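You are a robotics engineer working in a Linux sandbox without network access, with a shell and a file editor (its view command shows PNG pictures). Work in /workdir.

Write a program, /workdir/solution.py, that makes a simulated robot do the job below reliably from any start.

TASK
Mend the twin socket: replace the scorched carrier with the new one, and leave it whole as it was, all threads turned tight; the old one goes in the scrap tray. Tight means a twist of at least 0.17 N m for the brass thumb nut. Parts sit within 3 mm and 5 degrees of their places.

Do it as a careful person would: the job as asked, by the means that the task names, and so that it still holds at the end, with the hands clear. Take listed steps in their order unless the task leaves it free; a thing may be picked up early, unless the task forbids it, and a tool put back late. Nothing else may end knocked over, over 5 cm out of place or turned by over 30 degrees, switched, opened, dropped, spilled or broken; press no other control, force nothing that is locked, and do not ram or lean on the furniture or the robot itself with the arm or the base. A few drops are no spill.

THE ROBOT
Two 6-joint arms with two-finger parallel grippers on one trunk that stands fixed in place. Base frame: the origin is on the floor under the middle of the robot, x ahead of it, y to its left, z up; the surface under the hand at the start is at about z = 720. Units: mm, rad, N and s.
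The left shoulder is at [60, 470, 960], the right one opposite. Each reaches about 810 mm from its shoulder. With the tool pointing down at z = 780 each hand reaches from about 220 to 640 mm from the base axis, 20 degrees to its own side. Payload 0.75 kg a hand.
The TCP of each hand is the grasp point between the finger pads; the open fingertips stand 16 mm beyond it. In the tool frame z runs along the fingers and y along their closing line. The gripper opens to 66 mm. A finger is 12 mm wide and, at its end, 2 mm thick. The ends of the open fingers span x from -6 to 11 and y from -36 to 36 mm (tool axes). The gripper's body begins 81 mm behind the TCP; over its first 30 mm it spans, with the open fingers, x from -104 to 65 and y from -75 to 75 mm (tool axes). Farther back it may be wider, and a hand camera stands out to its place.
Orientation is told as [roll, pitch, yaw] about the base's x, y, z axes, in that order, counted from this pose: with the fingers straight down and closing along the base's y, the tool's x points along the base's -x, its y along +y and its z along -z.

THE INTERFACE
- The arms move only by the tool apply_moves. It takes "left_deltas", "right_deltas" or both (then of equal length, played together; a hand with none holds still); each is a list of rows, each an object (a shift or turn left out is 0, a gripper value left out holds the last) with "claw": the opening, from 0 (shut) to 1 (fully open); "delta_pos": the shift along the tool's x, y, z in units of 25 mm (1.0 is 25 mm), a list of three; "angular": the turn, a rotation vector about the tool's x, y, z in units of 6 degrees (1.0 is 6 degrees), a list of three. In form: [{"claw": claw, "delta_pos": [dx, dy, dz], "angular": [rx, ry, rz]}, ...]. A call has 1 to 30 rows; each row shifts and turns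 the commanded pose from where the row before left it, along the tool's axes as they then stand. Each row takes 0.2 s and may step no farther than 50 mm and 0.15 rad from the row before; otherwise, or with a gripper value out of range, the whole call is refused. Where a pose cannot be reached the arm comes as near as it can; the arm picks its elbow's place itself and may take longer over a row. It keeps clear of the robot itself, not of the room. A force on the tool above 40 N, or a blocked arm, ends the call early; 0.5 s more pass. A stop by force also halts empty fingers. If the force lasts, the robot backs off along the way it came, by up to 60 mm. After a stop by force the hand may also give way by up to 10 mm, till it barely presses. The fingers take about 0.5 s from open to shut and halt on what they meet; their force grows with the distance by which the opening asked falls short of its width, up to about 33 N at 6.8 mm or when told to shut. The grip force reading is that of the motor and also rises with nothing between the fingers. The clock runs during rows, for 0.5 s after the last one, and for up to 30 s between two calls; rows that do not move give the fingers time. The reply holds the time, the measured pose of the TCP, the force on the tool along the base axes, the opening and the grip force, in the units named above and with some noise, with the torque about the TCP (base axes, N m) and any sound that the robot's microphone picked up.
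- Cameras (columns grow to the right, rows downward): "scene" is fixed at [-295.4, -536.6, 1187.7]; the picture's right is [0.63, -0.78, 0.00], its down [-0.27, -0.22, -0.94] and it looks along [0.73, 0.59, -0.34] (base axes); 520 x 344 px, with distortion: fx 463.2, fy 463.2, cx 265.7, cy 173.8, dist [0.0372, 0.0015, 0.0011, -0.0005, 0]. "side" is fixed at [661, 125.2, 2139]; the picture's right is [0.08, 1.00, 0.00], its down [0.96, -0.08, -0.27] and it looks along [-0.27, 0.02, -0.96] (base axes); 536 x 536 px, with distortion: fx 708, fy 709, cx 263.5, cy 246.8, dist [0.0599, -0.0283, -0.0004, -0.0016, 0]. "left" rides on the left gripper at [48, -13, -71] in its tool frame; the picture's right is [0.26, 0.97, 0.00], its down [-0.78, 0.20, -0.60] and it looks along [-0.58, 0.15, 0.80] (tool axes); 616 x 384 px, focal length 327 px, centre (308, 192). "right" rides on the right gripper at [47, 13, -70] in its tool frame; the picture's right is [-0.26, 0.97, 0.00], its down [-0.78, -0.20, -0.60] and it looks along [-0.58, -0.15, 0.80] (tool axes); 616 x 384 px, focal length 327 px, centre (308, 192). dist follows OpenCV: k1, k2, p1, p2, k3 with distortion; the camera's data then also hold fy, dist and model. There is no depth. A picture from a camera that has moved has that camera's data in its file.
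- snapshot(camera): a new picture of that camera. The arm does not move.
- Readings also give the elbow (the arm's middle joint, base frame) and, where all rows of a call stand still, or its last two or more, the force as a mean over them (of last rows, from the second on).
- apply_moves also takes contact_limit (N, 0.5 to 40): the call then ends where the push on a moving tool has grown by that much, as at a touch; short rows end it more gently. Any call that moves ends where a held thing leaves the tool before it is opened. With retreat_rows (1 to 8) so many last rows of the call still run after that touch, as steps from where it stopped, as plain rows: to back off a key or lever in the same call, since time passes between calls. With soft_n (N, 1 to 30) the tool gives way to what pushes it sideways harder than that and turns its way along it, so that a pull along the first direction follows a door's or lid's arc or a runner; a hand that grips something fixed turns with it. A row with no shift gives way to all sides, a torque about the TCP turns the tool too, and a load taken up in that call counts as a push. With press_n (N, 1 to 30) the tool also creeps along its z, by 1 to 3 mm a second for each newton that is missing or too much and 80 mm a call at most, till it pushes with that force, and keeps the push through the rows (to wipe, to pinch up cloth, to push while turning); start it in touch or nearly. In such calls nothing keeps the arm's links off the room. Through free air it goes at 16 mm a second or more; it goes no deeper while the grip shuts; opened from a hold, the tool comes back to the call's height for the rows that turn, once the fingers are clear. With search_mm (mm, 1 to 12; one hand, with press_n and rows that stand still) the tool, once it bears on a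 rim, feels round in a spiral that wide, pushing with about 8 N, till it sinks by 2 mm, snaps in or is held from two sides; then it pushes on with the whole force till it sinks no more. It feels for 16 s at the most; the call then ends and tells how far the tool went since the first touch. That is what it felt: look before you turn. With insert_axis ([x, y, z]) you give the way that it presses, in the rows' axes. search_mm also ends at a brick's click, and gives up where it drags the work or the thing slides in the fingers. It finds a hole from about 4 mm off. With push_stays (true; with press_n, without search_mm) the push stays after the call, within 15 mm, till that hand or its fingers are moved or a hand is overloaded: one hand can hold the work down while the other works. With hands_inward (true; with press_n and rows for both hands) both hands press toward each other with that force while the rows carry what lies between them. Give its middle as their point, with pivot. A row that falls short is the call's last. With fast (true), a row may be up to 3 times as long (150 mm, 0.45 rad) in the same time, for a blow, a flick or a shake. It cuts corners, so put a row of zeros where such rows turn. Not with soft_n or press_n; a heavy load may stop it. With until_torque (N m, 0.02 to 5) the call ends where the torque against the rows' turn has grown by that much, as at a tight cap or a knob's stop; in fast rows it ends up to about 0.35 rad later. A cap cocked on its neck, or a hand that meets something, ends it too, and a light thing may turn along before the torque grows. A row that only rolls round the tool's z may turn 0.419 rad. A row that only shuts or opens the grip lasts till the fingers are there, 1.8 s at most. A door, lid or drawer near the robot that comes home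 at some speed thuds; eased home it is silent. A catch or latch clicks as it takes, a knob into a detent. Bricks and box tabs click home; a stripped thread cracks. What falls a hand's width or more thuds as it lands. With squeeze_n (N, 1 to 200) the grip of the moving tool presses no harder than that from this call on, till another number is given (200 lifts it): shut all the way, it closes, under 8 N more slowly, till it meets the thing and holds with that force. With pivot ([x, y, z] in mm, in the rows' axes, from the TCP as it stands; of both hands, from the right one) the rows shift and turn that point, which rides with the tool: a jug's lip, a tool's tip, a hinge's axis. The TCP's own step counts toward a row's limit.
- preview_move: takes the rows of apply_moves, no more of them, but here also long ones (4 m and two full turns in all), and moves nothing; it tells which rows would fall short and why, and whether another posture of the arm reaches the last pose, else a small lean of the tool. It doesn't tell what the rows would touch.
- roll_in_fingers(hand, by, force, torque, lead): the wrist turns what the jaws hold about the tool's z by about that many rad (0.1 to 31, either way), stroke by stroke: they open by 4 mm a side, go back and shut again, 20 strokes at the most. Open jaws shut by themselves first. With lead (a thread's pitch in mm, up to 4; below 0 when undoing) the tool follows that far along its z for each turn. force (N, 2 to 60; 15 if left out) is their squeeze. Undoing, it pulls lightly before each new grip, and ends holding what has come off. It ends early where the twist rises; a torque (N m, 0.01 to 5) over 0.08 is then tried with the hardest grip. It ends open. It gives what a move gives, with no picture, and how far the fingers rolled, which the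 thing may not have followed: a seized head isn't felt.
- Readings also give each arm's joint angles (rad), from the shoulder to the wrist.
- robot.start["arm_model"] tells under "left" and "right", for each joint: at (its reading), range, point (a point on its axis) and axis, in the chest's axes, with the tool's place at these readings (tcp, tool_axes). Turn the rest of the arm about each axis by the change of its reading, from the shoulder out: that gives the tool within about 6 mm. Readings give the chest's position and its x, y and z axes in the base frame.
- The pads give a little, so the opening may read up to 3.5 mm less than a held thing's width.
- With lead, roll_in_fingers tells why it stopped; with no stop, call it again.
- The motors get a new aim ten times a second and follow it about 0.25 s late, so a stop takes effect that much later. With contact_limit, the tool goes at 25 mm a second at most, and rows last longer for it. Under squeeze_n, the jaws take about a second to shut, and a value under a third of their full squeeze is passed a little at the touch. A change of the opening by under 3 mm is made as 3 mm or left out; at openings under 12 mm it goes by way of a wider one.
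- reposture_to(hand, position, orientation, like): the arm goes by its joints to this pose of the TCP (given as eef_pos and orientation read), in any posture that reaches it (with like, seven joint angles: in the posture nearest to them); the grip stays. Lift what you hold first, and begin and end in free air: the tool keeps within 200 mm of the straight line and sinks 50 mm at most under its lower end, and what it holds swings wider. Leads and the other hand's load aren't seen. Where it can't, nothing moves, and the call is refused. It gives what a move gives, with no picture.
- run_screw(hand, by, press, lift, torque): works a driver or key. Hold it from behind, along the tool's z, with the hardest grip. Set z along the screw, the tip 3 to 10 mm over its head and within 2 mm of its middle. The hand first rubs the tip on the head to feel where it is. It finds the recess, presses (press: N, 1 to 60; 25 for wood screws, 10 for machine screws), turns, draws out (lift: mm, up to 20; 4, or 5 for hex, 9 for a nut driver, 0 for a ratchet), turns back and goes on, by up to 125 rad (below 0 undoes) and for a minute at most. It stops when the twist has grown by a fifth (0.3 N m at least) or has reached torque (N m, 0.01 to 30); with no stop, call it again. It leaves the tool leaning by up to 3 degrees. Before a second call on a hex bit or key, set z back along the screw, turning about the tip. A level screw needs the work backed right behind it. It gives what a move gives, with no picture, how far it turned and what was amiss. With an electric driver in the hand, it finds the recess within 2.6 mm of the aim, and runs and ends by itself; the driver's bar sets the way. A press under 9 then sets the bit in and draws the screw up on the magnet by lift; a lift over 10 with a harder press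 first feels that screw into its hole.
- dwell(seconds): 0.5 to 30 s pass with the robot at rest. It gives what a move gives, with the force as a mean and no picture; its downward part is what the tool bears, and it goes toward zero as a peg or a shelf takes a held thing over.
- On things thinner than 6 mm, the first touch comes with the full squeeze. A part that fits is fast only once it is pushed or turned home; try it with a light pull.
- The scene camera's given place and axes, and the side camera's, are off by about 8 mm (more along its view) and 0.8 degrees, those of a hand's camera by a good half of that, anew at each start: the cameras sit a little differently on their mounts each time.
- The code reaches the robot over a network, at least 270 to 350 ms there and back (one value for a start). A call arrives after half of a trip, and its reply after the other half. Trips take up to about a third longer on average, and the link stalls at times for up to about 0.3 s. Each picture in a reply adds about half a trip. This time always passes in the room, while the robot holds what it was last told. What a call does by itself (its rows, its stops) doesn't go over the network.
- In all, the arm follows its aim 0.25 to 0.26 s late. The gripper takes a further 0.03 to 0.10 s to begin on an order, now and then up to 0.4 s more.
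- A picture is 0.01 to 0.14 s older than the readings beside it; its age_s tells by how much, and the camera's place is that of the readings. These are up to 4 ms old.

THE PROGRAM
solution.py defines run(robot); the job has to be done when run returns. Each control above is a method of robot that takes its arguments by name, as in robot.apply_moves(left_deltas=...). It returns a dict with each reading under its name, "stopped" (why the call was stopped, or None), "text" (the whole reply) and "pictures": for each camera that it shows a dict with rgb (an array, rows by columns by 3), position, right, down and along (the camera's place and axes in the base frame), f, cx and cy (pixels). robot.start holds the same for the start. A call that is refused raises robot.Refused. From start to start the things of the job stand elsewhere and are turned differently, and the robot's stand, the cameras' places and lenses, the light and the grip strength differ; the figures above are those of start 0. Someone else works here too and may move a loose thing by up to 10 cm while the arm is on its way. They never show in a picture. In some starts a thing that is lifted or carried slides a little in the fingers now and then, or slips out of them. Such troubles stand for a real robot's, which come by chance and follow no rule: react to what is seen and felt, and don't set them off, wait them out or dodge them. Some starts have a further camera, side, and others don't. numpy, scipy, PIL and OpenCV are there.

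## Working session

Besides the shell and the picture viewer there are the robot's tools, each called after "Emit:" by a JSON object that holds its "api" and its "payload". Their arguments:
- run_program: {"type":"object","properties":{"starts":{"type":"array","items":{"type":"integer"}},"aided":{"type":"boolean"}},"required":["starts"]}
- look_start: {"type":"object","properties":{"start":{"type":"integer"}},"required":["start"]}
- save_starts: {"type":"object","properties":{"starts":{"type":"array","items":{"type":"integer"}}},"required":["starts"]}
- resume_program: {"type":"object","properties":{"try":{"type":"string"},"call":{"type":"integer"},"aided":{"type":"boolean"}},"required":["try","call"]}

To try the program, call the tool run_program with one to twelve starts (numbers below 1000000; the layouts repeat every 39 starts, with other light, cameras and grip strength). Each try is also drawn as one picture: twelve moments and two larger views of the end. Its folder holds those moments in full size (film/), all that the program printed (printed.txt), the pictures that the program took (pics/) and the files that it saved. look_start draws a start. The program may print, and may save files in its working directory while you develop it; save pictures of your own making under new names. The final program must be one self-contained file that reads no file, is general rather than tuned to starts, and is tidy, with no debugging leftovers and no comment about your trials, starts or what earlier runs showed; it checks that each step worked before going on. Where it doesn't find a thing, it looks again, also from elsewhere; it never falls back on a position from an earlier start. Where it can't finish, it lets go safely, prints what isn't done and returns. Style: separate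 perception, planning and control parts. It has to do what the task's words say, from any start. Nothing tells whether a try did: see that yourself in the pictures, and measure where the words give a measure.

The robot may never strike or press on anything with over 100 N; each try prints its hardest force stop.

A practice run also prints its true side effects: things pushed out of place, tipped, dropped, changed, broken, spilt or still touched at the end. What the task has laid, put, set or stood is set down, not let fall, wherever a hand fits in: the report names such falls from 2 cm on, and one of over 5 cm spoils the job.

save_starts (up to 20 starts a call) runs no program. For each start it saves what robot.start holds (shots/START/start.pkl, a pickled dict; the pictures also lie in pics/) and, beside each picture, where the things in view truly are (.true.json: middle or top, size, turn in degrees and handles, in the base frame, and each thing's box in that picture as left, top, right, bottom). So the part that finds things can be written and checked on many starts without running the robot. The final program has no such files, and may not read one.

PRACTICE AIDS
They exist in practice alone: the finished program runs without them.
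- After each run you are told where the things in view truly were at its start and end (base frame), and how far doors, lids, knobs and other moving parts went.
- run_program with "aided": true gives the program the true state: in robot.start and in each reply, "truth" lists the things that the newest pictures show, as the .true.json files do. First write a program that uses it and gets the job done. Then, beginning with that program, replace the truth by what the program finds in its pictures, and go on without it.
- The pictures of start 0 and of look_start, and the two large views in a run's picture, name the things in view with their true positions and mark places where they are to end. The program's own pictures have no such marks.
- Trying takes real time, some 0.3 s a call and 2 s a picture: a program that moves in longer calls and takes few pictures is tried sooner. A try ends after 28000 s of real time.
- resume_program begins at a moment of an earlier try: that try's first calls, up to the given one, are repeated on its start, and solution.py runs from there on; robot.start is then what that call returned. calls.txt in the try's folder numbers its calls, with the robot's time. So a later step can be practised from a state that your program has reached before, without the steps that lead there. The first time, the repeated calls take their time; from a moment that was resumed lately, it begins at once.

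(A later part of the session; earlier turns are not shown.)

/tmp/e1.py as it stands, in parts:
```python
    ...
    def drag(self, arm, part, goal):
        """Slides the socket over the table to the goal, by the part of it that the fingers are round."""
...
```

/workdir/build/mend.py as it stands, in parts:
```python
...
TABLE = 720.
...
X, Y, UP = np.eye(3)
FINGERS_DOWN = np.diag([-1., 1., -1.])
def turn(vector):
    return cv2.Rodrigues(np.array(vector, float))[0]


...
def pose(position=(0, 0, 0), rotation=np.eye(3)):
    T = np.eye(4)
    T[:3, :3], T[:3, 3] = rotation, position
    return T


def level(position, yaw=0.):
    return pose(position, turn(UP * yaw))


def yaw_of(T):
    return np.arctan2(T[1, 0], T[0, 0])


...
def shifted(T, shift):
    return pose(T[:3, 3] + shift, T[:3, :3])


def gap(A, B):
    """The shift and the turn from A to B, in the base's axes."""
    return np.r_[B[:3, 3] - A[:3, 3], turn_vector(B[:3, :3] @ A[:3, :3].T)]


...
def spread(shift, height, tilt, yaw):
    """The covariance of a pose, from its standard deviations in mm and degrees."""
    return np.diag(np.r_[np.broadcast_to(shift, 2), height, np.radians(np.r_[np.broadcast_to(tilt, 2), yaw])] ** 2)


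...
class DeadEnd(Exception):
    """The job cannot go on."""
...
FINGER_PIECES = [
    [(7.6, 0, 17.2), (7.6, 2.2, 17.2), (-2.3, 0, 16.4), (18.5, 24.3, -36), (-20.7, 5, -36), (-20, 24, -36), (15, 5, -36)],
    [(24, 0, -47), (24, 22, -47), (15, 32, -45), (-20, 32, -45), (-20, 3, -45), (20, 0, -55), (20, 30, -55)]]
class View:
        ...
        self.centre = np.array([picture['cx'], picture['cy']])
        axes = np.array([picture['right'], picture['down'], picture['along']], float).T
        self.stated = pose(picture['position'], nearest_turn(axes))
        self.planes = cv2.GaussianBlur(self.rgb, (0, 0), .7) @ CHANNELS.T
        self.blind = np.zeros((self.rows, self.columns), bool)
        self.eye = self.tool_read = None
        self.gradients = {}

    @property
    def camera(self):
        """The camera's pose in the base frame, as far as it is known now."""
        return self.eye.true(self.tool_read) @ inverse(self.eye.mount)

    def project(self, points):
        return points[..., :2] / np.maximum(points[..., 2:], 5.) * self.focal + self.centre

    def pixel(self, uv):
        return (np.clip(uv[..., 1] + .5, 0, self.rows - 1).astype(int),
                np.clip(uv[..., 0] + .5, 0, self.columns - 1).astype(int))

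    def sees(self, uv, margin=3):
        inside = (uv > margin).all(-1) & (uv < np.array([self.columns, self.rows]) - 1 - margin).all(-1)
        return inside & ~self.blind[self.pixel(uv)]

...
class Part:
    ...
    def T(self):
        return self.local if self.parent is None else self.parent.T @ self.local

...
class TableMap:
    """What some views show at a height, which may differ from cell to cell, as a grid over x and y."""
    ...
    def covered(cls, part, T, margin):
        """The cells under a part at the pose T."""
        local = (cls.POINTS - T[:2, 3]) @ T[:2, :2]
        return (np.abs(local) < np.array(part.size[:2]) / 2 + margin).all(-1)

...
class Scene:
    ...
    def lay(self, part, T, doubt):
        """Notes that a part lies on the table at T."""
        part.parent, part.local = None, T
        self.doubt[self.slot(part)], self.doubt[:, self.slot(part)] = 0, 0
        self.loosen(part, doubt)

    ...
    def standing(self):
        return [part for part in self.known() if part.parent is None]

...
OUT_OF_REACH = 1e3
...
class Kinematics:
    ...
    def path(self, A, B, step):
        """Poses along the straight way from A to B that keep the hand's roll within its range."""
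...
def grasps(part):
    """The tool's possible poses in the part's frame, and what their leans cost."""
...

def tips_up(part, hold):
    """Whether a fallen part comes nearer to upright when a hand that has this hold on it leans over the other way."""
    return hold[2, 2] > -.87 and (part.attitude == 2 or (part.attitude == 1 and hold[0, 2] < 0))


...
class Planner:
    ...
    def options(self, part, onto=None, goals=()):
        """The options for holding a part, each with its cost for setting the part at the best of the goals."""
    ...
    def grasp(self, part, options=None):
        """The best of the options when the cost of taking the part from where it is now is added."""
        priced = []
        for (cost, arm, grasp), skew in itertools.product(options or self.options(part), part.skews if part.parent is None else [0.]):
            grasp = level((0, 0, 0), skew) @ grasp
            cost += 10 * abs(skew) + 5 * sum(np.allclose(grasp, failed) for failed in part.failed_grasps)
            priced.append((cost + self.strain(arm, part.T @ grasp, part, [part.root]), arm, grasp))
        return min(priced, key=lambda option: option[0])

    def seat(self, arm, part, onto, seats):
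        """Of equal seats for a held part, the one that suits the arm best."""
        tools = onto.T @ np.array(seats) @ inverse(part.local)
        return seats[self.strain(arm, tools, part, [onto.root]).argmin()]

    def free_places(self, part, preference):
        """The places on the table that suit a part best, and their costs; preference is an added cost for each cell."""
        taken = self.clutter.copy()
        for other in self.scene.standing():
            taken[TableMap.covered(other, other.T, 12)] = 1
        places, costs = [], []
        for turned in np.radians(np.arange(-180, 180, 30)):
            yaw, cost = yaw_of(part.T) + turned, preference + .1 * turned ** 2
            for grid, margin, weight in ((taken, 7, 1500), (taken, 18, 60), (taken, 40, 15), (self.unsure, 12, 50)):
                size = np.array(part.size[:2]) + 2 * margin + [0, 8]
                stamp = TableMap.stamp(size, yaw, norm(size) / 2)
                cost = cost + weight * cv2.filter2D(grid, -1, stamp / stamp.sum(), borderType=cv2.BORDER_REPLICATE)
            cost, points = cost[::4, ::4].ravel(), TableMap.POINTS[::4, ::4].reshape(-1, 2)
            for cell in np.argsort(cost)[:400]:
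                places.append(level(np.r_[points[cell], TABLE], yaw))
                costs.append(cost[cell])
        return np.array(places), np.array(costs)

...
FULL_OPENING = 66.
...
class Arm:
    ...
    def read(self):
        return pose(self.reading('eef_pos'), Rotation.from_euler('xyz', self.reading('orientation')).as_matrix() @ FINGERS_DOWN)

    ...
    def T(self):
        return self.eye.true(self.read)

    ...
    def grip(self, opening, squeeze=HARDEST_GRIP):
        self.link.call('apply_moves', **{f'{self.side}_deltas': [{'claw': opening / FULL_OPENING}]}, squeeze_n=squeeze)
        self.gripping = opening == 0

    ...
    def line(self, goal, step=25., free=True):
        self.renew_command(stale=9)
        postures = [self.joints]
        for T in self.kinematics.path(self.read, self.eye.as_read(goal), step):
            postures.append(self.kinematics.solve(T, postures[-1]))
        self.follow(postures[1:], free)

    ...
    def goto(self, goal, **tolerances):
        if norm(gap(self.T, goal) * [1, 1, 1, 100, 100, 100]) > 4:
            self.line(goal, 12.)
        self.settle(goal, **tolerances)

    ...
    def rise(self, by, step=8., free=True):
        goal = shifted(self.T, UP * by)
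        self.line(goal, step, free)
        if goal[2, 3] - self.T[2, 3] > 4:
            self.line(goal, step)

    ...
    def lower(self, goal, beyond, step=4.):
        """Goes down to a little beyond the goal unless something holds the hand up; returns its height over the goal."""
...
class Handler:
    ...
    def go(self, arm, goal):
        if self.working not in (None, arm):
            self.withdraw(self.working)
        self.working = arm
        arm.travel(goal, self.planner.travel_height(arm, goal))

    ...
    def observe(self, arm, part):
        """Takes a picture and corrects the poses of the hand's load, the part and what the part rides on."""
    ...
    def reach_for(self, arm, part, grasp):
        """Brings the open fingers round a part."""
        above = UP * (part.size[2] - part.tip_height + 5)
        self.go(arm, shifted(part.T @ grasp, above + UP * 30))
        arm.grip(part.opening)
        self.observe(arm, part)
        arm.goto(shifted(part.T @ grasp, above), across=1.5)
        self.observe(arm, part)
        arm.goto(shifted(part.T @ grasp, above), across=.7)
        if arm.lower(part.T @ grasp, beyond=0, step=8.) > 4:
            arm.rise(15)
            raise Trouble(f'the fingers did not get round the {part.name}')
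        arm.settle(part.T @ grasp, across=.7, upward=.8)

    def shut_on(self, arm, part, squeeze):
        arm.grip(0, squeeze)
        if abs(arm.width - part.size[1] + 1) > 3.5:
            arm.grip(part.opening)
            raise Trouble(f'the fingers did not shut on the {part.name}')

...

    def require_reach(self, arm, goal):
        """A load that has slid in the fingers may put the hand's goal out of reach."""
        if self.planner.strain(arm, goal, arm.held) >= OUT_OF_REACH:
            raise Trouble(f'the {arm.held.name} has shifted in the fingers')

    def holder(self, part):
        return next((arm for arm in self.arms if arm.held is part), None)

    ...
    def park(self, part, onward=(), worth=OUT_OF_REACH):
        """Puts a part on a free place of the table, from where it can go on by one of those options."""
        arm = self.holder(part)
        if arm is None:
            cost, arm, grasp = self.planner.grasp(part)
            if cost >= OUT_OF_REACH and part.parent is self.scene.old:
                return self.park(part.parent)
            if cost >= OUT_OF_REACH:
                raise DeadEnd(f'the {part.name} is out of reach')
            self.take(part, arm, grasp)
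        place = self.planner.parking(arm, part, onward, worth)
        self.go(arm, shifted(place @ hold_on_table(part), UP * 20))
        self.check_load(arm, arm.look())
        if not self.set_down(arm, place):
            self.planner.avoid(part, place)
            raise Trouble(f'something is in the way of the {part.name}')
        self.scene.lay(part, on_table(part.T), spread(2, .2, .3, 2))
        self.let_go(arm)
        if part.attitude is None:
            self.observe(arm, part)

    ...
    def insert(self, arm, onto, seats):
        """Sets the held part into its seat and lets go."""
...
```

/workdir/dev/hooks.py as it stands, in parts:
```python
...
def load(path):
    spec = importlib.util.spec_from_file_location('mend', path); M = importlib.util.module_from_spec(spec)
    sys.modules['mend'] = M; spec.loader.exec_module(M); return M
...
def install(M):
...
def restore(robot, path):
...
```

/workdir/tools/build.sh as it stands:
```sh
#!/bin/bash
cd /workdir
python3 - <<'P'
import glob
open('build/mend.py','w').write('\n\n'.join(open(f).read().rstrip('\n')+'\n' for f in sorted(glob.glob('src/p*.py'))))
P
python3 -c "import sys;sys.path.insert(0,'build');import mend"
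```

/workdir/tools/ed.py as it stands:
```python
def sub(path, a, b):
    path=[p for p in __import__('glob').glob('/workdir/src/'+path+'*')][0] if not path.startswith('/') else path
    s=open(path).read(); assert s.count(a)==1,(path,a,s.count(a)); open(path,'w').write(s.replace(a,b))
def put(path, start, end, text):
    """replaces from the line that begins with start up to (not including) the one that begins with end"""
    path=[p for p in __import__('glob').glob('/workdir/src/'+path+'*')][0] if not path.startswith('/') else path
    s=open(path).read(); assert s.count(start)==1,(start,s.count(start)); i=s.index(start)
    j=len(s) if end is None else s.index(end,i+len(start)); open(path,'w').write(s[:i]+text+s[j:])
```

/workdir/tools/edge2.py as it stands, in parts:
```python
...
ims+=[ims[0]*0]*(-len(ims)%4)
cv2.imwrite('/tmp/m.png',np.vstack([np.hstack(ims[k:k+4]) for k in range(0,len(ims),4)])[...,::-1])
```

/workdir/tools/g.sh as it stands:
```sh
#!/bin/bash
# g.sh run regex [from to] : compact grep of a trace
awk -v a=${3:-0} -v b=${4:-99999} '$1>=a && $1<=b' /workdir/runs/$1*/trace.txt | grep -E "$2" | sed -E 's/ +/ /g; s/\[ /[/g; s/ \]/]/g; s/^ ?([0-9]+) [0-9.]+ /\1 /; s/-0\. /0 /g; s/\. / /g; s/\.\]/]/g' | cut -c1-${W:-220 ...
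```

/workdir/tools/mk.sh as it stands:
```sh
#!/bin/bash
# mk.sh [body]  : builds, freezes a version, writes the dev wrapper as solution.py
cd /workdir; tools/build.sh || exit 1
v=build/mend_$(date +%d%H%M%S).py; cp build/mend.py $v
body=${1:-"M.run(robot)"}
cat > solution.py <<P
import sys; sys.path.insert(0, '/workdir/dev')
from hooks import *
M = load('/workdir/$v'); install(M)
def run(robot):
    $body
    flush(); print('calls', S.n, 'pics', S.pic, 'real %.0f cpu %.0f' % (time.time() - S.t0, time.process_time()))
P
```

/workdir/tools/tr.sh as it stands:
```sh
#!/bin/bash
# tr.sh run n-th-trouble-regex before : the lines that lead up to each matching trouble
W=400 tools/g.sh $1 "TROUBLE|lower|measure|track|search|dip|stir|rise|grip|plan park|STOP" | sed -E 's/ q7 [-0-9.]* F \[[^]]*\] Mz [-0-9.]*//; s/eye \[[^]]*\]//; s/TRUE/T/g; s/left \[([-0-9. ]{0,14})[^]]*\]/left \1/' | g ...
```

```bash
cd /workdir; cat > tools/pv.py <<'E'
"""pv.py run "indices" cols scale : montage of the program's own pictures (by order) -> /tmp/m.png"""
import sys, glob, cv2, numpy as np, os
fs = sorted(glob.glob('/workdir/runs/%s*/pics/*.png' % sys.argv[1]), key=lambda f: (int(os.path.basename(f).split('_')[0]), f))
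if len(sys.argv) < 3: print(len(fs), ' '.join('%d:%s' % (i, os.path.basename(f)[:-4].replace('_left','l').replace('_right','r')) for i, f in enumerate(fs))); sys.exit()
idx = []
for w in sys.argv[2].split():
    idx += list(range(int(w.split(':')[0]), int(w.split(':')[1]) + 1)) if ':' in w else [int(w)]
cols, sc = int(sys.argv[3]), float(sys.argv[4]); ims = []
for i in idx:
    im = cv2.resize(cv2.imread(fs[i]), (int(616 * sc), int(384 * sc)), interpolation=cv2.INTER_AREA)
    cv2.putText(im, '%d %s' % (i, os.path.basename(fs[i])[:-4]), (3, 14), 0, .45, (0, 255, 255), 1); ims.append(im)
while len(ims) % cols: ims.append(ims[0] * 0)
cv2.imwrite(sys.argv[5] if len(sys.argv) > 5 else '/tmp/m.png', np.vstack([np.hstack(ims[i:i + cols]) for i in range(0, len(ims), cols)]))
E
python3 tools/pv.py 034_start127; python3 tools/pv.py 034_start128; python3 tools/pv.py 034_start125; python3 tools/pv.py 034_start148
```

```text
64 0:000l 1:000r 2:000_scene 3:000_side 4:008l 5:011l 6:014l 7:016l 8:021r 9:024r 10:026r 11:030r 12:033r 13:039l 14:043l 15:047l 16:054l 17:114l 18:129l 19:135l 20:144l 21:150l 22:153l 23:158l 24:216l 25:228l 26:232l 27:242l 28:247l 29:250l 30:264l 31:269l 32:278l 33:284l 34:287l 35:295l 36:301l 37:309l 38:316l 39:318l 40:332l 41:340l 42:343l 43:345l 44:356l 45:361l 46:364l 47:373l 48:378l 49:380l 50:392l 51:397l 52:403l 53:413l 54:418l 55:420l 56:434l 57:439l 58:442l 59:457l 60:461l 61:474l 62:479l 63:482l
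91 0:000l 1:000r 2:000_scene 3:000_side 4:008l 5:010l 6:014l 7:016l 8:020r 9:024r 10:026r 11:029r 12:032r 13:038l 14:042l 15:046l 16:054l 17:114l 18:126l 19:131l 20:141l 21:146l 22:149l 23:154l 24:209l 25:221l 26:226l 27:235l 28:241l 29:244l 30:257l 31:262l 32:271l 33:276l 34:279l 35:290l 36:295l 37:303l 38:309l 39:312l 40:326l 41:335l 42:337l 43:354l 44:359l 45:362l 46:372l 47:377l 48:379l 49:394l 50:400l 51:405l 52:416l 53:421l 54:425l 55:439l 56:445r 57:449r 58:465r 59:468r 60:481r 61:486l 62:489l 63:503l 64:508l 65:540l 66:545l 67:548l 68:555l 69:558l 70:562l 71:570l 72:574l 73:579l 74:590l 75:611l 76:656l 77:687l 78:702l 79:708l 80:711l 81:719l 82:722l 83:725l 84:739l 85:743l 86:746l 87:753l 88:776l 89:830l 90:840l
109 0:000l 1:000r 2:000_scene 3:000_side 4:008l 5:011l 6:014l 7:016l 8:021r 9:024r 10:026r 11:030r 12:033r 13:039l 14:043l 15:047l 16:057l 17:120l 18:132l 19:138l 20:147l 21:151l 22:156l 23:161l 24:217l 25:231l 26:236l 27:245l 28:251l 29:254l 30:264l 31:269l 32:277l 33:284l 34:286l 35:297l 36:302l 37:306l 38:310l 39:329l 40:332l 41:349l 42:352l 43:369l 44:372l 45:387l 46:390l 47:406l 48:409l 49:418l 50:425l 51:432l 52:438l 53:443l 54:456l 55:464l 56:469l 57:476l 58:478l 59:490l 60:497l 61:499l 62:505l 63:510l 64:515l 65:526l 66:532l 67:534l 68:541l 69:547l 70:549l 71:560l 72:565l 73:568l 74:583l 75:587l 76:603l 77:607l 78:610l 79:620l 80:625l 81:655l 82:660l 83:667l 84:680l 85:685l 86:688l 87:696l 88:699l 89:704l 90:717l 91:722l 92:725l 93:732l 94:754l 95:803l 96:815l 97:822l 98:825l 99:831l 100:834l 101:837l 102:845l 103:849l 104:852l 105:855l 106:882l 107:930l 108:942l
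99 0:000l 1:000r 2:000_scene 3:000_side 4:008l 5:010l 6:014l 7:016l 8:021r 9:024r 10:026r 11:030r 12:033r 13:039l 14:043l 15:047l 16:050l 17:110l 18:122l 19:127l 20:137l 21:141l 22:146l 23:150l 24:199l 25:210l 26:216l 27:224l 28:230l 29:234l 30:252l 31:256l 32:265l 33:271l 34:274l 35:290l 36:295l 37:303l 38:309l 39:313l 40:325l 41:334l 42:336l 43:339l 44:351l 45:357l 46:362l 47:376l 48:381l 49:383l 50:396l 51:402l 52:407l 53:416l 54:421l 55:423l 56:432l 57:437r 58:441r 59:453r 60:456r 61:467r 62:471r 63:482r 64:486r 65:495r 66:500r 67:508r 68:512r 69:525r 70:531l 71:534l 72:543l 73:547l 74:566l 75:571l 76:574l 77:583l 78:587l 79:593l 80:603l 81:607l 82:610l 83:615l 84:642l 85:694l 86:705l 87:711l 88:716l 89:724l 90:727l 91:731l 92:738l 93:742l 94:746l 95:749l 96:773l 97:826l 98:836l
```

```bash
cd /workdir; python3 tools/pv.py 034_start127 "28 29 58 60 61 62 63 33" 4 .5 /tmp/a.png; python3 tools/pv.py 034_start128 "70 71 72 73 " 4 .5 /tmp/b.png;  python3 tools/pv.py 034_start125 "33:52" 4 .5 /tmp/c.png; python3 -c "
import cv2,numpy as np
cv2.imwrite('/tmp/m.png',np.vstack([cv2.imread('/tmp/a.png'),cv2.imread('/tmp/b.png')]))"
```

```text
(no output)
```

View /tmp/m.png

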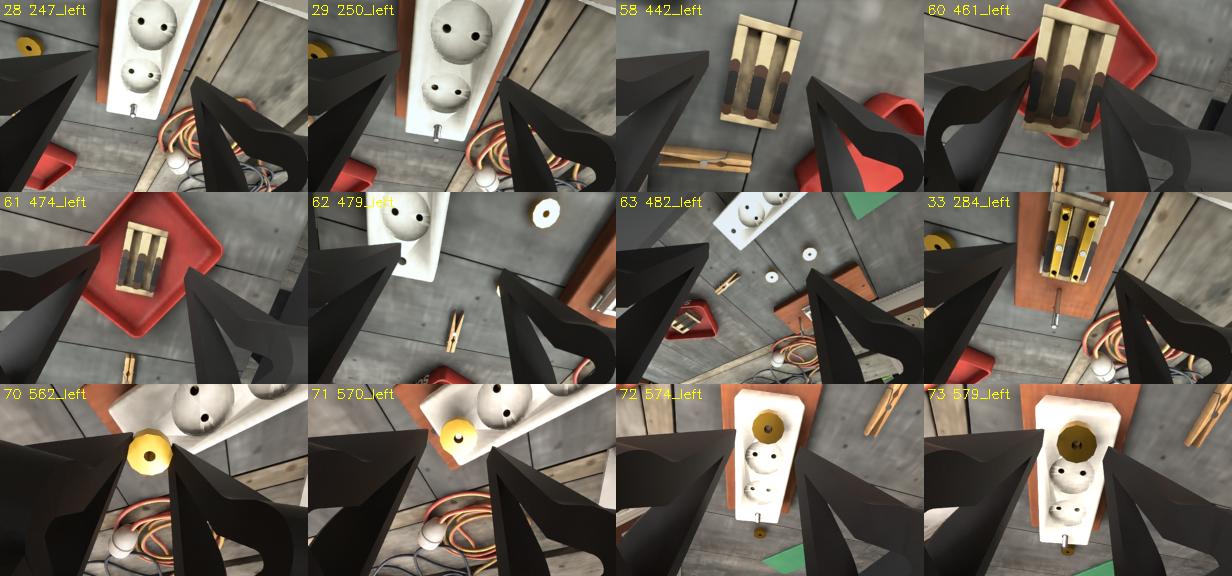

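View /tmp/c.png

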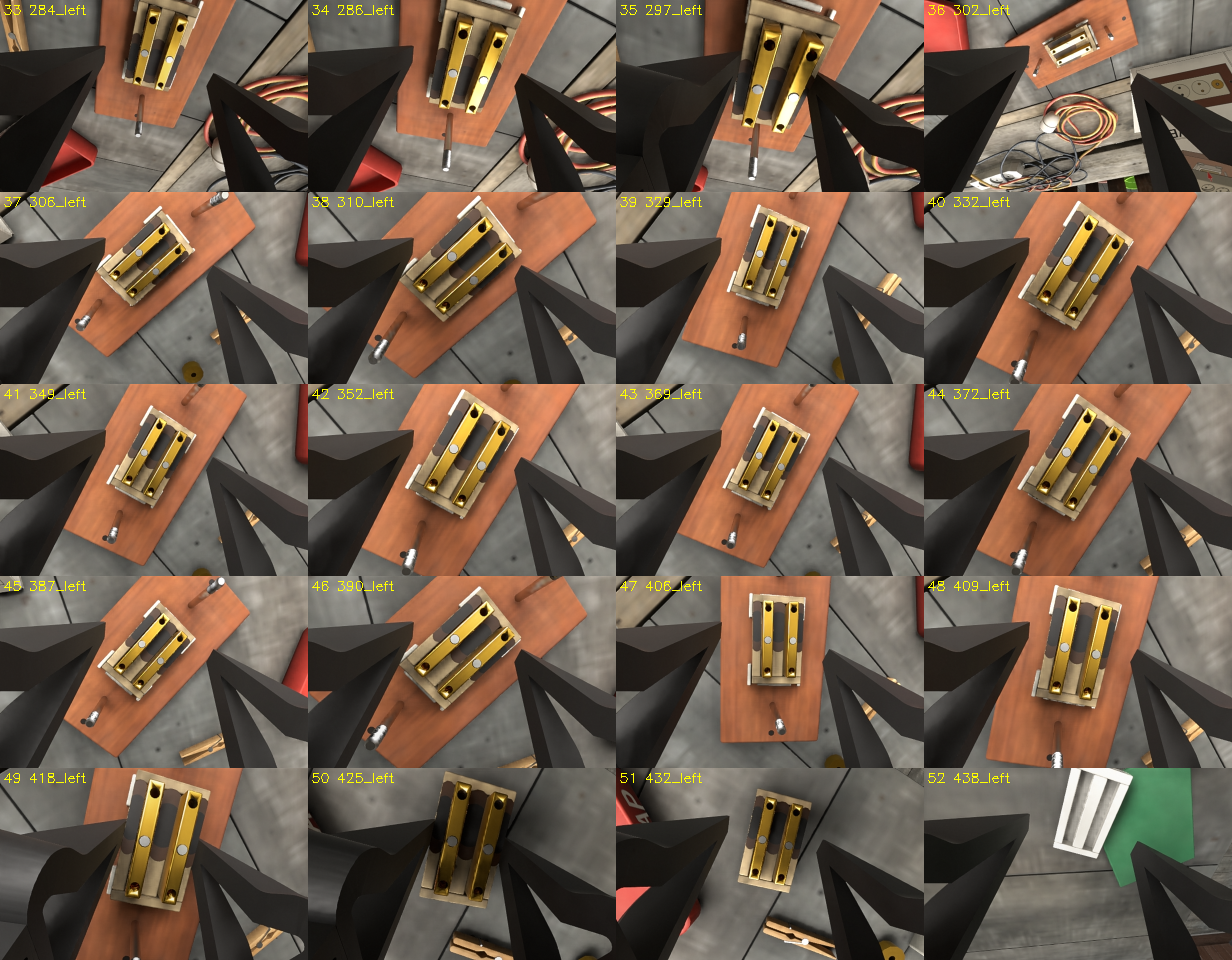

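```bash
cd /workdir; python3 tools/pv.py 034_start148 "54:69" 4 .5 /tmp/a.png; python3 tools/pv.py 034_start128 "54 57 59 60" 4 .5 /tmp/b.png; python3 -c "
import cv2,numpy as np
cv2.imwrite('/tmp/m.png',np.vstack([cv2.imread('/tmp/a.png'),cv2.imread('/tmp/b.png')]))"
```

```text
(no output)
```

View /tmp/m.png

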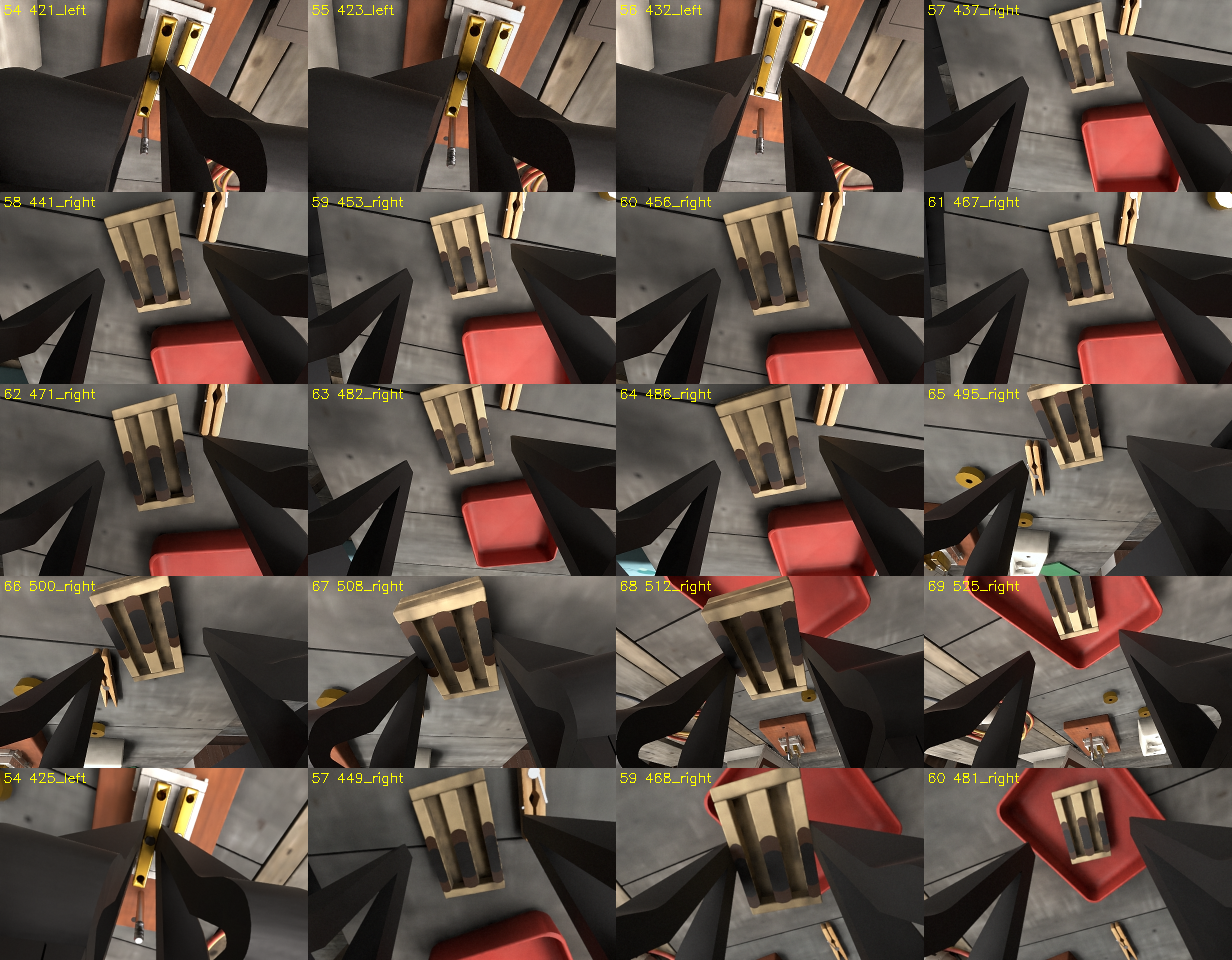

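```bash
cd /workdir; cp build/mend.py /tmp/mend_034.py; cp -r src /tmp/src_034; cat > /tmp/e.py <<'E'
exec(open('tools/ed.py').read())
sub('p3', '''        priced = []
        for (cost, arm, grasp), skew in itertools.product(options or self.options(part), part.skews if part.parent is None else [0.]):
''', '''        priced = []
        for (cost, arm, grasp), skew in itertools.product(options or self.options(part), part.skews if part.loose else [0.]):
''')
sub('p2', '''    @property
    def held_well(self):
''', '''    @property
    def loose(self):
        """Whether it lies by itself on the table, where it can be turned or dragged."""
        return self.parent is None and self.T[2, 3] < TABLE + 10

    @property
    def held_well(self):
''')
E
python3 /tmp/e.py; tools/mk.sh
```

```text
(no output)
```

Emit:
{"api": "run_program", "payload": {"starts": [127,148,125,149], "aided": true}}

```text
start 127: the program ran to its end; ended at 1395 s after 781 calls; force stops 0; side effects: none; picture: runs/035_start127/film.png
truly, at the start (base frame, mm): socket block middle [470.0, 225.0, 757.0], turned -88.0 degrees; new carrier middle [306.0, 362.0, 734.0], turned -167.0 degrees; socket cover middle [470.0, 225.0, 760.0], turned -88.0 degrees; brass thumb nut middle [467.0, 284.0, 786.0], turned -88.0 degrees; brass thumb nut middle [472.0, 165.0, 786.0], turned -88.0 degrees; scrap tray top [324.0, -79.0, 724.0], turned -119.0 degrees; scrap tray middle [324.0, -79.0, 734.0], turned -119.0 degrees; clothes peg middle [310.0, 80.0, 725.0], turned -85.0 degrees; spares board middle [299.0, 399.0, 723.0], turned -87.0 degrees; cream plug of the power strip middle [585.0, 15.0, 743.0], turned -139.0 degrees
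truly, at the end (base frame, mm): socket block middle [479.0, 218.0, 757.0], turned -88.0 degrees; new carrier middle [478.0, 218.0, 748.0], turned 92.0 degrees; socket cover middle [479.0, 219.0, 760.0], turned -88.0 degrees; contact bar middle [468.0, 218.0, 758.0], turned -88.0 degrees; contact bar middle [487.0, 218.0, 758.0], turned -88.0 degrees; brass thumb nut middle [477.0, 278.0, 786.0], turned 149.0 degrees; brass thumb nut middle [481.0, 159.0, 786.0], turned 170.0 degrees; scorched carrier middle [327.0, -80.0, 732.0], turned 91.0 degrees; scrap tray top [324.0, -79.0, 724.0], turned -119.0 degrees; spares board middle [299.0, 399.0, 723.0], turned -87.0 degrees; tape drawer middle [303.0, 381.0, 606.0], slid to 0.0 (shut 0.0, open 260.0); leaflet middle [640.0, 490.0, 853.0], turned -90.0 degrees; clothes peg middle [310.0, 80.0, 725.0], turned -85.0 degrees; scrap tray middle [324.0, -79.0, 734.0], turned -119.0 degrees
truly, parts that move: tape drawer slides from 0 (shut) to 260 (open) mm: 0 at the start, 0 to 0 on the way, 0 at the end; tool drawer slides from 0 (shut) to 260 (open) mm: 0 at the start, 0 to 0 on the way, 0 at the end
Trying again: the new carrier is not right in its seat.
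calls 781 pics 93 real 2009 cpu 56

start 148: the program ran to its end; ended at 1262 s after 719 calls; force stops 0; side effects: none; picture: runs/035_start148/film.png
truly, at the start (base frame, mm): socket block middle [460.0, 261.0, 757.0], turned -98.0 degrees; new carrier middle [310.0, 515.0, 732.0], turned 150.0 degrees; socket cover middle [460.0, 261.0, 760.0], turned -98.0 degrees; brass thumb nut middle [468.0, 321.0, 786.0], turned -98.0 degrees; brass thumb nut middle [452.0, 202.0, 786.0], turned -98.0 degrees; scrap tray top [364.0, -91.0, 724.0], turned -71.0 degrees; spares board middle [264.0, 460.0, 723.0], turned -55.0 degrees; leaflet middle [640.0, 490.0, 853.0], turned -90.0 degrees; clothes peg middle [310.0, 80.0, 725.0], turned -85.0 degrees; scrap tray middle [364.0, -91.0, 734.0], turned -71.0 degrees; tape drawer middle [303.0, 381.0, 606.0], slid to 0.0 (shut 0.0, open 260.0); cream plug of the power strip middle [585.0, 15.0, 743.0], turned -139.0 degrees
truly, at the end (base frame, mm): socket block middle [466.0, 259.0, 757.0], turned -95.0 degrees; new carrier middle [466.0, 258.0, 748.0], turned 85.0 degrees; socket cover middle [465.0, 259.0, 760.0], turned -95.0 degrees; contact bar middle [456.0, 259.0, 758.0], turned -95.0 degrees; contact bar middle [475.0, 258.0, 758.0], turned -95.0 degrees; brass thumb nut middle [471.0, 318.0, 786.0], turned -100.0 degrees; brass thumb nut middle [461.0, 199.0, 786.0], turned 90.0 degrees; scorched carrier middle [366.0, -88.0, 732.0], turned 80.0 degrees; scrap tray top [364.0, -91.0, 724.0], turned -71.0 degrees; spares board middle [264.0, 460.0, 723.0], turned -55.0 degrees; tape drawer middle [303.0, 381.0, 606.0], slid to 0.0 (shut 0.0, open 260.0); leaflet middle [640.0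, 490.0, 853.0], turned -90.0 degrees; scrap tray middle [364.0, -91.0, 734.0], turned -71.0 degrees; clothes peg middle [310.0, 81.0, 725.0], turned -85.0 degrees
truly, parts that move: tape drawer slides from 0 (shut) to 260 (open) mm: 0 at the start, 0 to 0 on the way, 0 at the end; tool drawer slides from 0 (shut) to 260 (open) mm: 0 at the start, 0 to 0 on the way, 0 at the end
calls 719 pics 87 real 1849 cpu 54

start 125: the program ran to its end; ended at 1272 s after 709 calls; force stops 0; side effects: none; picture: runs/035_start125/film.png
truly, at the start (base frame, mm): socket block middle [475.0, 188.0, 757.0], turned -84.0 degrees; new carrier middle [362.0, 444.0, 734.0], turned -105.0 degrees; socket cover middle [475.0, 188.0, 760.0], turned -84.0 degrees; brass thumb nut middle [469.0, 247.0, 786.0], turned -84.0 degrees; brass thumb nut middle [481.0, 128.0, 786.0], turned -84.0 degrees; scrap tray top [384.0, -44.0, 724.0], turned -125.0 degrees; scrap tray middle [384.0, -44.0, 734.0], turned -125.0 degrees; clothes peg middle [360.0, 130.0, 725.0], turned -85.0 degrees; spares board middle [300.0, 465.0, 723.0], turned -65.0 degrees
truly, at the end (base frame, mm): socket block middle [484.0, 174.0, 757.0], turned -85.0 degrees; new carrier middle [483.0, 174.0, 748.0], turned 95.0 degrees; socket cover middle [484.0, 174.0, 760.0], turned -85.0 degrees; contact bar middle [473.0, 173.0, 758.0], turned -85.0 degrees; contact bar middle [493.0, 174.0, 758.0], turned -85.0 degrees; brass thumb nut middle [478.0, 234.0, 786.0], turned 104.0 degrees; brass thumb nut middle [489.0, 114.0, 786.0], turned 60.0 degrees; scorched carrier middle [385.0, -49.0, 732.0], turned 146.0 degrees; scrap tray top [384.0, -44.0, 724.0], turned -125.0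 degrees; spares board middle [300.0, 465.0, 723.0], turned -65.0 degrees; tape drawer middle [353.0, 431.0, 606.0], slid to 0.0 (shut 0.0, open 260.0); clothes peg middle [360.0, 130.0, 725.0], turned -85.0 degrees; leaflet middle [686.0, 464.0, 853.0], turned -95.0 degrees
truly, parts that move: tape drawer slides from 0 (shut) to 260 (open) mm: 0 at the start, 0 to 0 on the way, 0 at the end; tool drawer slides from 0 (shut) to 260 (open) mm: 0 at the start, 0 to 0 on the way, 0 at the end
calls 709 pics 87 real 1835 cpu 53

start 149: the program ran to its end; ended at 1692 s after 924 calls; force stops 0; side effects: none; picture: runs/035_start149/film.png
truly, at the start (base frame, mm): socket block middle [521.0, 158.0, 757.0], turned -85.0 degrees; new carrier middle [367.0, 326.0, 732.0], turned -59.0 degrees; socket cover middle [521.0, 158.0, 760.0], turned -85.0 degrees; brass thumb nut middle [516.0, 218.0, 786.0], turned -85.0 degrees; brass thumb nut middle [526.0, 98.0, 786.0], turned -85.0 degrees; scrap tray top [385.0, -153.0, 724.0], turned -95.0 degrees; scrap tray middle [385.0, -153.0, 734.0], turned -95.0 degrees; clothes peg middle [410.0, 30.0, 725.0], turned -85.0 degrees; spares board middle [397.0, 417.0, 723.0], turned -79.0 degrees
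truly, at the end (base frame, mm): socket block middle [523.0, 162.0, 757.0], turned -84.0 degrees; new carrier middle [523.0, 161.0, 748.0], turned -84.0 degrees; socket cover middle [524.0, 162.0, 760.0], turned -83.0 degrees; contact bar middle [513.0, 160.0, 758.0], turned -84.0 degrees; contact bar middle [532.0, 162.0, 758.0], turned -84.0 degrees; brass thumb nut middle [517.0, 221.0, 786.0], turned 109.0 degrees; brass thumb nut middle [530.0, 102.0, 786.0], turned -128.0 degrees; scorched carrier middle [384.0, -152.0, 732.0], turned -34.0 degrees; scrap tray top [385.0, -153.0, 724.0], turned -95.0 degrees; spares board middle [397.0, 417.0, 723.0], turned -79.0 degrees; scrap tray middle [385.0, -153.0, 734.0], turned -95.0 degrees; tape drawer middle [403.0, 331.0, 606.0], slid to 0.0 (shut 0.0, open 260.0)
truly, parts that move: tape drawer slides from 0 (shut) to 260 (open) mm: 0 at the start, 0 to 0 on the way, 0 at the end; tool drawer slides from 0 (shut) to 260 (open) mm: 0 at the start, 0 to 0 on the way, 0 at the end
Trying again: something is in the way of the scorched carrier.
calls 924 pics 107 real 2279 cpu 62
```

```bash
cd /workdir; W=200 tools/tr.sh 035_start149 "in the way" 6 1 6; W=200 tools/g.sh 035_start149 "travel|settle|lower|TROUBLE" 300 420 | grep -B4 TROUBLE; awk '$3=="s" && $4=="snapshot"{n++; if(n>=54&&n<=62) printf "%d:%s ", n+3, $1}' runs/034_start148/calls.txt; echo; cat runs/034_start148/pics/441_right.json | head -c 600; echo; W=200 tools/g.sh 033_start43 "travel|settle|lower|TROUBLE" 244 254
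```

```text
461 lower 3 left -0.5 -0.7 0.1  l at [482.7 347 741.2] w 66.0 
464 grip 0 l at [484.3 347.5 741.3] w 41.6
465 rise 12 l at [483.9 347.9 751.2] w 41.6 T [488, 347, 739] y-113 t0 err [-4.3 0.6 -0.6] -0.1
466 plan parking [396 84 720] 
467 rise 78 l at [482.5 348.2 827.9] w 41.6 T [486, 347, 816] y-113 t1 err [-3.8 0.9 -0.9] 0.1
473 lower 1 left 1.3 -0.7 9 -3. l at [397.5 83.5 750.3] w 41.6 T [397, 80, 738] y-143 t1 err [0.3 3.3 -0.5] -0.1
473 !!! TROUBLE something is in the way of the scorched carrier
473 plan parking [324 276 720] 
474 rise 41 l at [397.5 83.1 791.6] w 41.6 T [397, 79, 780] y-143 t1 err [0.4 3.8 -1.2] -0.1
482 lower 3 left -0.2 -0.4 -0.1 l at [324 275.8 741.2] w 41.6 T [326, 274, 728] y-142 t0 err [-2.3 1.6 0.4] -1.1
484 grip 57.0 l at [323.9 276.1 741.3] w 56.6
485 rise 28 l at [322.6 276.5 768.8] w 56.6 
486 track scorched carrier ok 0.65/82 d [-0.1 0 0 0 0 -0.1]  T [325, 274, 728] y-142 t0 err [-1.3 1.6 0.5] -1.1
57:389 58:393 59:404 60:407 61:418 62:422 63:432 64:436 65:445 
{"position": [272.1, 67.0, 830.6], "right": [0.9825, 0.185, -0.0184], "down": [0.1699, -0.8531, 0.4933], "along": [0.0756, -0.4878, -0.8696], "f": 327.2, "cx": 308.0, "cy": 192.0, "age_s": 0.05}
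248 travel 4 h 845 left [0.7 -1.4 -2.1] posture [590.2 1.4 0.4] r at [249.8 86 778.5] q7 -0.38 F [1.4 5 3.3] Mz -0.02 w 57.5
253 settle 3 left [0 -0.1 -0.3 -3.7 2.4 -1]
254 lower 1 left [-0.1 0.8 7.9 6.6 -2.2 3.1] r at [250.7 85.7 764.9] q7 -0.39 F [-2.6 -6.3 2.7] Mz -0.01 w 57.5 TRUE [246, 90, 747] y-86 t2 err [6 -5.1 0.9] -1.2
254 !!! TROUBLE something is in the way of the cover
```

```bash
cd /workdir; sed -n '393,405p' runs/034_start148/calls.txt | tr '\n' ';'; cat > solution.py <<'E'
def run(robot):
    s = robot.start
    print({k: s[k] for k in s if k.startswith('right')})
    print(s['text'][:300] if 'text' in s else '')
    for c in ('right', 'scene'):
        robot.snapshot(camera=c)
E
```

```text
393 700.3 s snapshot;394 702.3 s apply_moves;395 703.3 s reposture_to;396 704.9 s apply_moves;397 706.5 s apply_moves;398 708.5 s apply_moves;399 710.6 s apply_moves;400 712.4 s apply_moves;401 713.6 s apply_moves;402 715.7 s apply_moves;403 716.7 s apply_moves;404 717.0 s snapshot;405 718.3 s reposture_to;
```

Emit:
{"api": "resume_program", "payload": {"try": "034_start148", "call": 399, "aided": true}}

```text
start 148: the program ran to its end; ended at 712 s after 2 calls; force stops 0; side effects: peg is still touched; picture: runs/036_start148/film.png
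truly, at the start (base frame, mm): socket block middle [460.0, 261.0, 757.0], turned -98.0 degrees; new carrier middle [310.0, 515.0, 732.0], turned 150.0 degrees; socket cover middle [460.0, 261.0, 760.0], turned -98.0 degrees; brass thumb nut middle [468.0, 321.0, 786.0], turned -98.0 degrees; brass thumb nut middle [452.0, 202.0, 786.0], turned -98.0 degrees; scrap tray top [364.0, -91.0, 724.0], turned -71.0 degrees; spares board middle [264.0, 460.0, 723.0], turned -55.0 degrees; leaflet middle [640.0, 490.0, 853.0], turned -90.0 degrees; clothes peg middle [310.0, 80.0, 725.0], turned -85.0 degrees; scrap tray middle [364.0, -91.0, 734.0], turned -71.0 degrees; tape drawer middle [303.0, 381.0, 606.0], slid to 0.0 (shut 0.0, open 260.0); cream plug of the power strip middle [585.0, 15.0, 743.0], turned -139.0 degrees
truly, at the end (base frame, mm): socket block middle [461.0, 256.0, 757.0], turned -96.0 degrees; new carrier middle [461.0, 256.0, 748.0], turned 84.0 degrees; socket cover middle [329.0, 297.0, 740.0], turned -97.0 degrees; contact bar middle [452.0, 257.0, 758.0], turned -96.0 degrees; contact bar middle [471.0, 254.0, 758.0], turned -96.0 degrees; brass thumb nut middle [330.0, 179.0, 726.0], turned -101.0 degrees; brass thumb nut middle [378.0, 96.0, 726.0], turned 64.0 degrees; scorched carrier middle [281.0, 24.0, 728.0], turned -67.0 degrees; scrap tray top [364.0, -91.0, 724.0], turned -71.0 degrees; clothes peg middle [310.0, 80.0, 725.0], turned -85.0 degrees; scrap tray middle [364.0, -91.0, 734.0], turned -71.0 degrees; tool drawer middle [303.0, -156.0, 606.0], slid to 0.0 (shut 0.0, open 260.0); spares board middle [264.0, 460.0, 723.0], turned -55.0 degrees; cream plug of the power strip middle [585.0, 15.0, 743.0], turned -139.0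 degrees; tape drawer middle [303.0, 381.0, 606.0], slid to 0.0 (shut 0.0, open 260.0); leaflet middle [640.0, 490.0, 853.0], turned -90.0 degrees
truly, parts that move: tape drawer slides from 0 (shut) to 260 (open) mm: 0 at the start, 0 to 0 on the way, 0 at the end; tool drawer slides from 0 (shut) to 260 (open) mm: 0 at the start, 0 to 0 on the way, 0 at the end
{'right_eef_pos': [279.8, 26.2, 742.8], 'right_orientation': [0.031, 0.141, -1.128], 'right_ft_force': [-6.5, -14.7, 9.7], 'right_moment': [-0.13, -0.1, -0.04], 'right_gripper_width': 65.8, 'right_gripper_force': 0.1, 'right_joint angles': [1.121, 0.88, 0.0, 1.272, 0.119, 0.88, 2.178], 'right_elbow': [176.8, -228.0, 1104.9], "right joints allow a turn about the tool's z of": [0.873, -5.236]}
time_s: 710.6
left_eef_pos: [279.0, 416.4, 1000.5]
left_orientation: [-0.026, -0.009, -0.049]
left_ft_force: [3.8, -1.1, -1.1]
left_moment: [0.01, -0.12, 0.0]
left_gripper_width: 14.2
left_gripper_force: 0.0
left_joint angles: [0.218, -0.433, 0.0, 2.194, 0.024, 1.368, 0.162]
left_elbow: [-9.8, 485.1
```

```bash
cd /workdir; cat > /tmp/e.py <<'E'
exec(open('tools/ed.py').read())
sub('p3', '''def tips_up(part, hold):
''', '''def opening_for(part, grasp):
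    """The fingers open no wider than they must, for the part may have close neighbours."""
    return min(part.opening, np.abs(grasp[:2, 1]) @ part.size[:2] + 14)


def touches(part):
    """The tool's poses in the part's frame with the shut fingertips on the middle of its top, and what their leans cost."""
    poses, costs = [], []
    for yaw, lean in itertools.product(np.radians(range(0, 360, 30)), np.radians([-45, -20, 0, 20, 35])):
        R = turn(UP * yaw) @ FINGERS_DOWN @ turn(Y * lean)
        tips = np.array(FINGER_PIECES[0]) @ R.T
        poses.append(pose(UP * part.size[2] - tips[tips[:, 2].argmin()], R))
        costs.append((lean / .35) ** 2)
    return np.array(poses), np.array(costs)


def tips_up(part, hold):
''')
sub('p3', '''    def seat(self, arm, part, onto, seats):
''', '''    def drag(self, part):
        """For a part that no hand can grip where it lies: a cost, an arm, a touch on the part, and the way to drag it."""
        (poses, costs), holds, choices = touches(part), grasps(part)[0], []
        for yaw, length in itertools.product(np.radians(range(0, 360, 30)), (40, 70, 100)):
            shift = turn(UP * yaw) @ X * length
            goal = shifted(part.T, shift)
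            later = min(100, *(self.strain(arm, goal @ holds, part, [part]).min() for arm in self.arms))
            crowding = 100 * self.taken(part)[TableMap.covered(part, goal, 8) & ~TableMap.covered(part, part.T, 8)].mean()
            for arm in self.arms:
                strain = costs + sum(self.strain(arm, T @ poses, part, [part]) for T in (part.T, goal))
                choices.append((strain.min() + later + crowding + length / 10, arm, poses[strain.argmin()], shift))
        return min(choices, key=lambda choice: choice[0])

    def seat(self, arm, part, onto, seats):
''')
sub('p3', '''    def free_places(self, part, preference):
        """The places on the table that suit a part best, and their costs; preference is an added cost for each cell."""
        taken = self.clutter.copy()
        for other in self.scene.standing():
            taken[TableMap.covered(other, other.T, 12)] = 1
        places, costs = [], []
''', '''    def taken(self, part):
        """The cells of the table that are not free for a part."""
        taken = self.clutter.copy()
        for other in self.scene.standing():
            taken[TableMap.covered(other, other.T, 12) & (other is not part)] = 1
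        return taken

    def free_places(self, part, preference):
        """The places on the table that suit a part best, and their costs; preference is an added cost for each cell."""
        taken, places, costs = self.taken(part), [], []
''')
sub('p5', '''        arm.grip(part.opening)
        self.observe(arm, part)
        arm.goto(shifted(part.T @ grasp, above), across=1.5)
''', '''        arm.grip(opening_for(part, grasp))
        self.observe(arm, part)
        arm.goto(shifted(part.T @ grasp, above), across=1.5)
''')
sub('p5', '''        if abs(arm.width - part.size[1] + 1) > 3.5:
            arm.grip(part.opening)
''', '''        if abs(arm.width - part.size[1] + 1) > 3.5:
            arm.grip(min(part.opening, arm.width + 14))
''') if False else None
sub('p5', '''    def require_reach(self, arm, goal):
''', '''    def drag(self, part):
        """Draws a part over the table toward where it can be gripped, with the shut fingertips on its top."""
        cost, arm, touch, shift = self.planner.drag(part)
        if cost >= OUT_OF_REACH or not part.loose:
            raise DeadEnd(f'the {part.name} is out of reach')
        self.go(arm, shifted(part.T @ touch, UP * 40))
        arm.grip(FULL_OPENING)
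        self.observe(arm, part)
        arm.grip(0, part.squeeze)
        arm.goto(shifted(part.T @ touch, UP * 8), across=1.5)
        arm.lower(part.T @ touch, beyond=12, step=3.)
        start = arm.T
        arm.line(shifted(start, shift - UP * 2), 5., free=False)
        self.scene.lay(part, shifted(part.T, gap(start, arm.T)[:3] * [1, 1, 0]), spread(8, .2, .3, 10))
        arm.rise(40)
        arm.grip(FULL_OPENING)
        self.observe(arm, part)

    def require_reach(self, arm, goal):
''')
sub('p5', '''        arm = self.holder(part)
        if arm is None:
            cost, arm, grasp = self.planner.grasp(part)
            if cost >= OUT_OF_REACH and part.parent is self.scene.old:
                return self.park(part.parent)
            if cost >= OUT_OF_REACH:
                raise DeadEnd(f'the {part.name} is out of reach')
''', '''        arm = self.holder(part)
        if arm is None:
            cost, arm, grasp = self.planner.grasp(part)
            if cost >= OUT_OF_REACH:
                return self.park(part.parent) if part.parent is self.scene.old else self.drag(part)
''')
E
python3 /tmp/e.py; cat >> dev/hooks.py <<'E'

def adopt(M, robot, path, places):
    """practice only: a checkpoint of another try of the same start, with the things put where they are in this one"""
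    job = restore(robot, path)
    for arm in job.arms: arm.command, arm.staleness, arm.held, arm.gripping = arm.read, np.inf, None, False
    for get, (x, y, yaw) in places.items():
        part = eval('job.scene.' + get); job.scene.lay(part, M.level((x, y, 720), np.radians(yaw)), M.spread(5, .2, .3, 4))
    return job
E
tools/mk.sh "job = adopt(M, robot, '035_start127/ck10', {'cover': (231, 239, -86), 'block': (472, 216, -88), 'nuts[0]': (350, 251, 0), 'nuts[1]': (349, 167, 0)}); job.carry_out(job.steps()[10][1]); job.finish()"; cat solution.py | tail -4; W=200 tools/g.sh 035_start127 "track socket" 0 60 | tail -1; python3 - <<'P'
import sys,pickle; sys.path.insert(0,'/workdir/dev')
from hooks import *
M=load('/workdir/build/mend.py'); install(M)
job,*_=pickle.load(open('/workdir/runs/035_start127/ck10.pkl','rb'))
print(np.degrees(M.yaw_of(job.scene.block.T)), job.scene.cover.T[:3,3], np.degrees(M.yaw_of(job.scene.cover.T)))
P
```

```text
M = load('/workdir/build/mend_02023747.py'); install(M)
def run(robot):
    job = adopt(M, robot, '035_start127/ck10', {'cover': (231, 239, -86), 'block': (472, 216, -88), 'nuts[0]': (350, 251, 0), 'nuts[1]': (349, 167, 0)}); job.carry_out(job.steps()[10][1]); job.finish()
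    flush(); print('calls', S.n, 'pics', S.pic, 'real %.0f cpu %.0f' % (time.time() - S.t0, time.process_time()))
41 track socket ok 0.83/158 d [0 0 0 0 0 -0] eye [0.3 -0.5 0 -0.8 1.7 -1.3] TRUE [470, 225, 757] y-88 t0 err [-0.4 -2.6 0.1] 0.0
94.23417851333508 [276.6 203.  720. ] 93.6864115657836
```

```bash
cd /workdir; tools/mk.sh "job = adopt(M, robot, '035_start127/ck10', {'cover': (231, 239, 94), 'block': (472, 216, 92), 'nuts[0]': (350, 251, 0), 'nuts[1]': (349, 167, 0)}); job.carry_out(job.steps()[10][1]); job.finish()"
```

```text
(no output)
```

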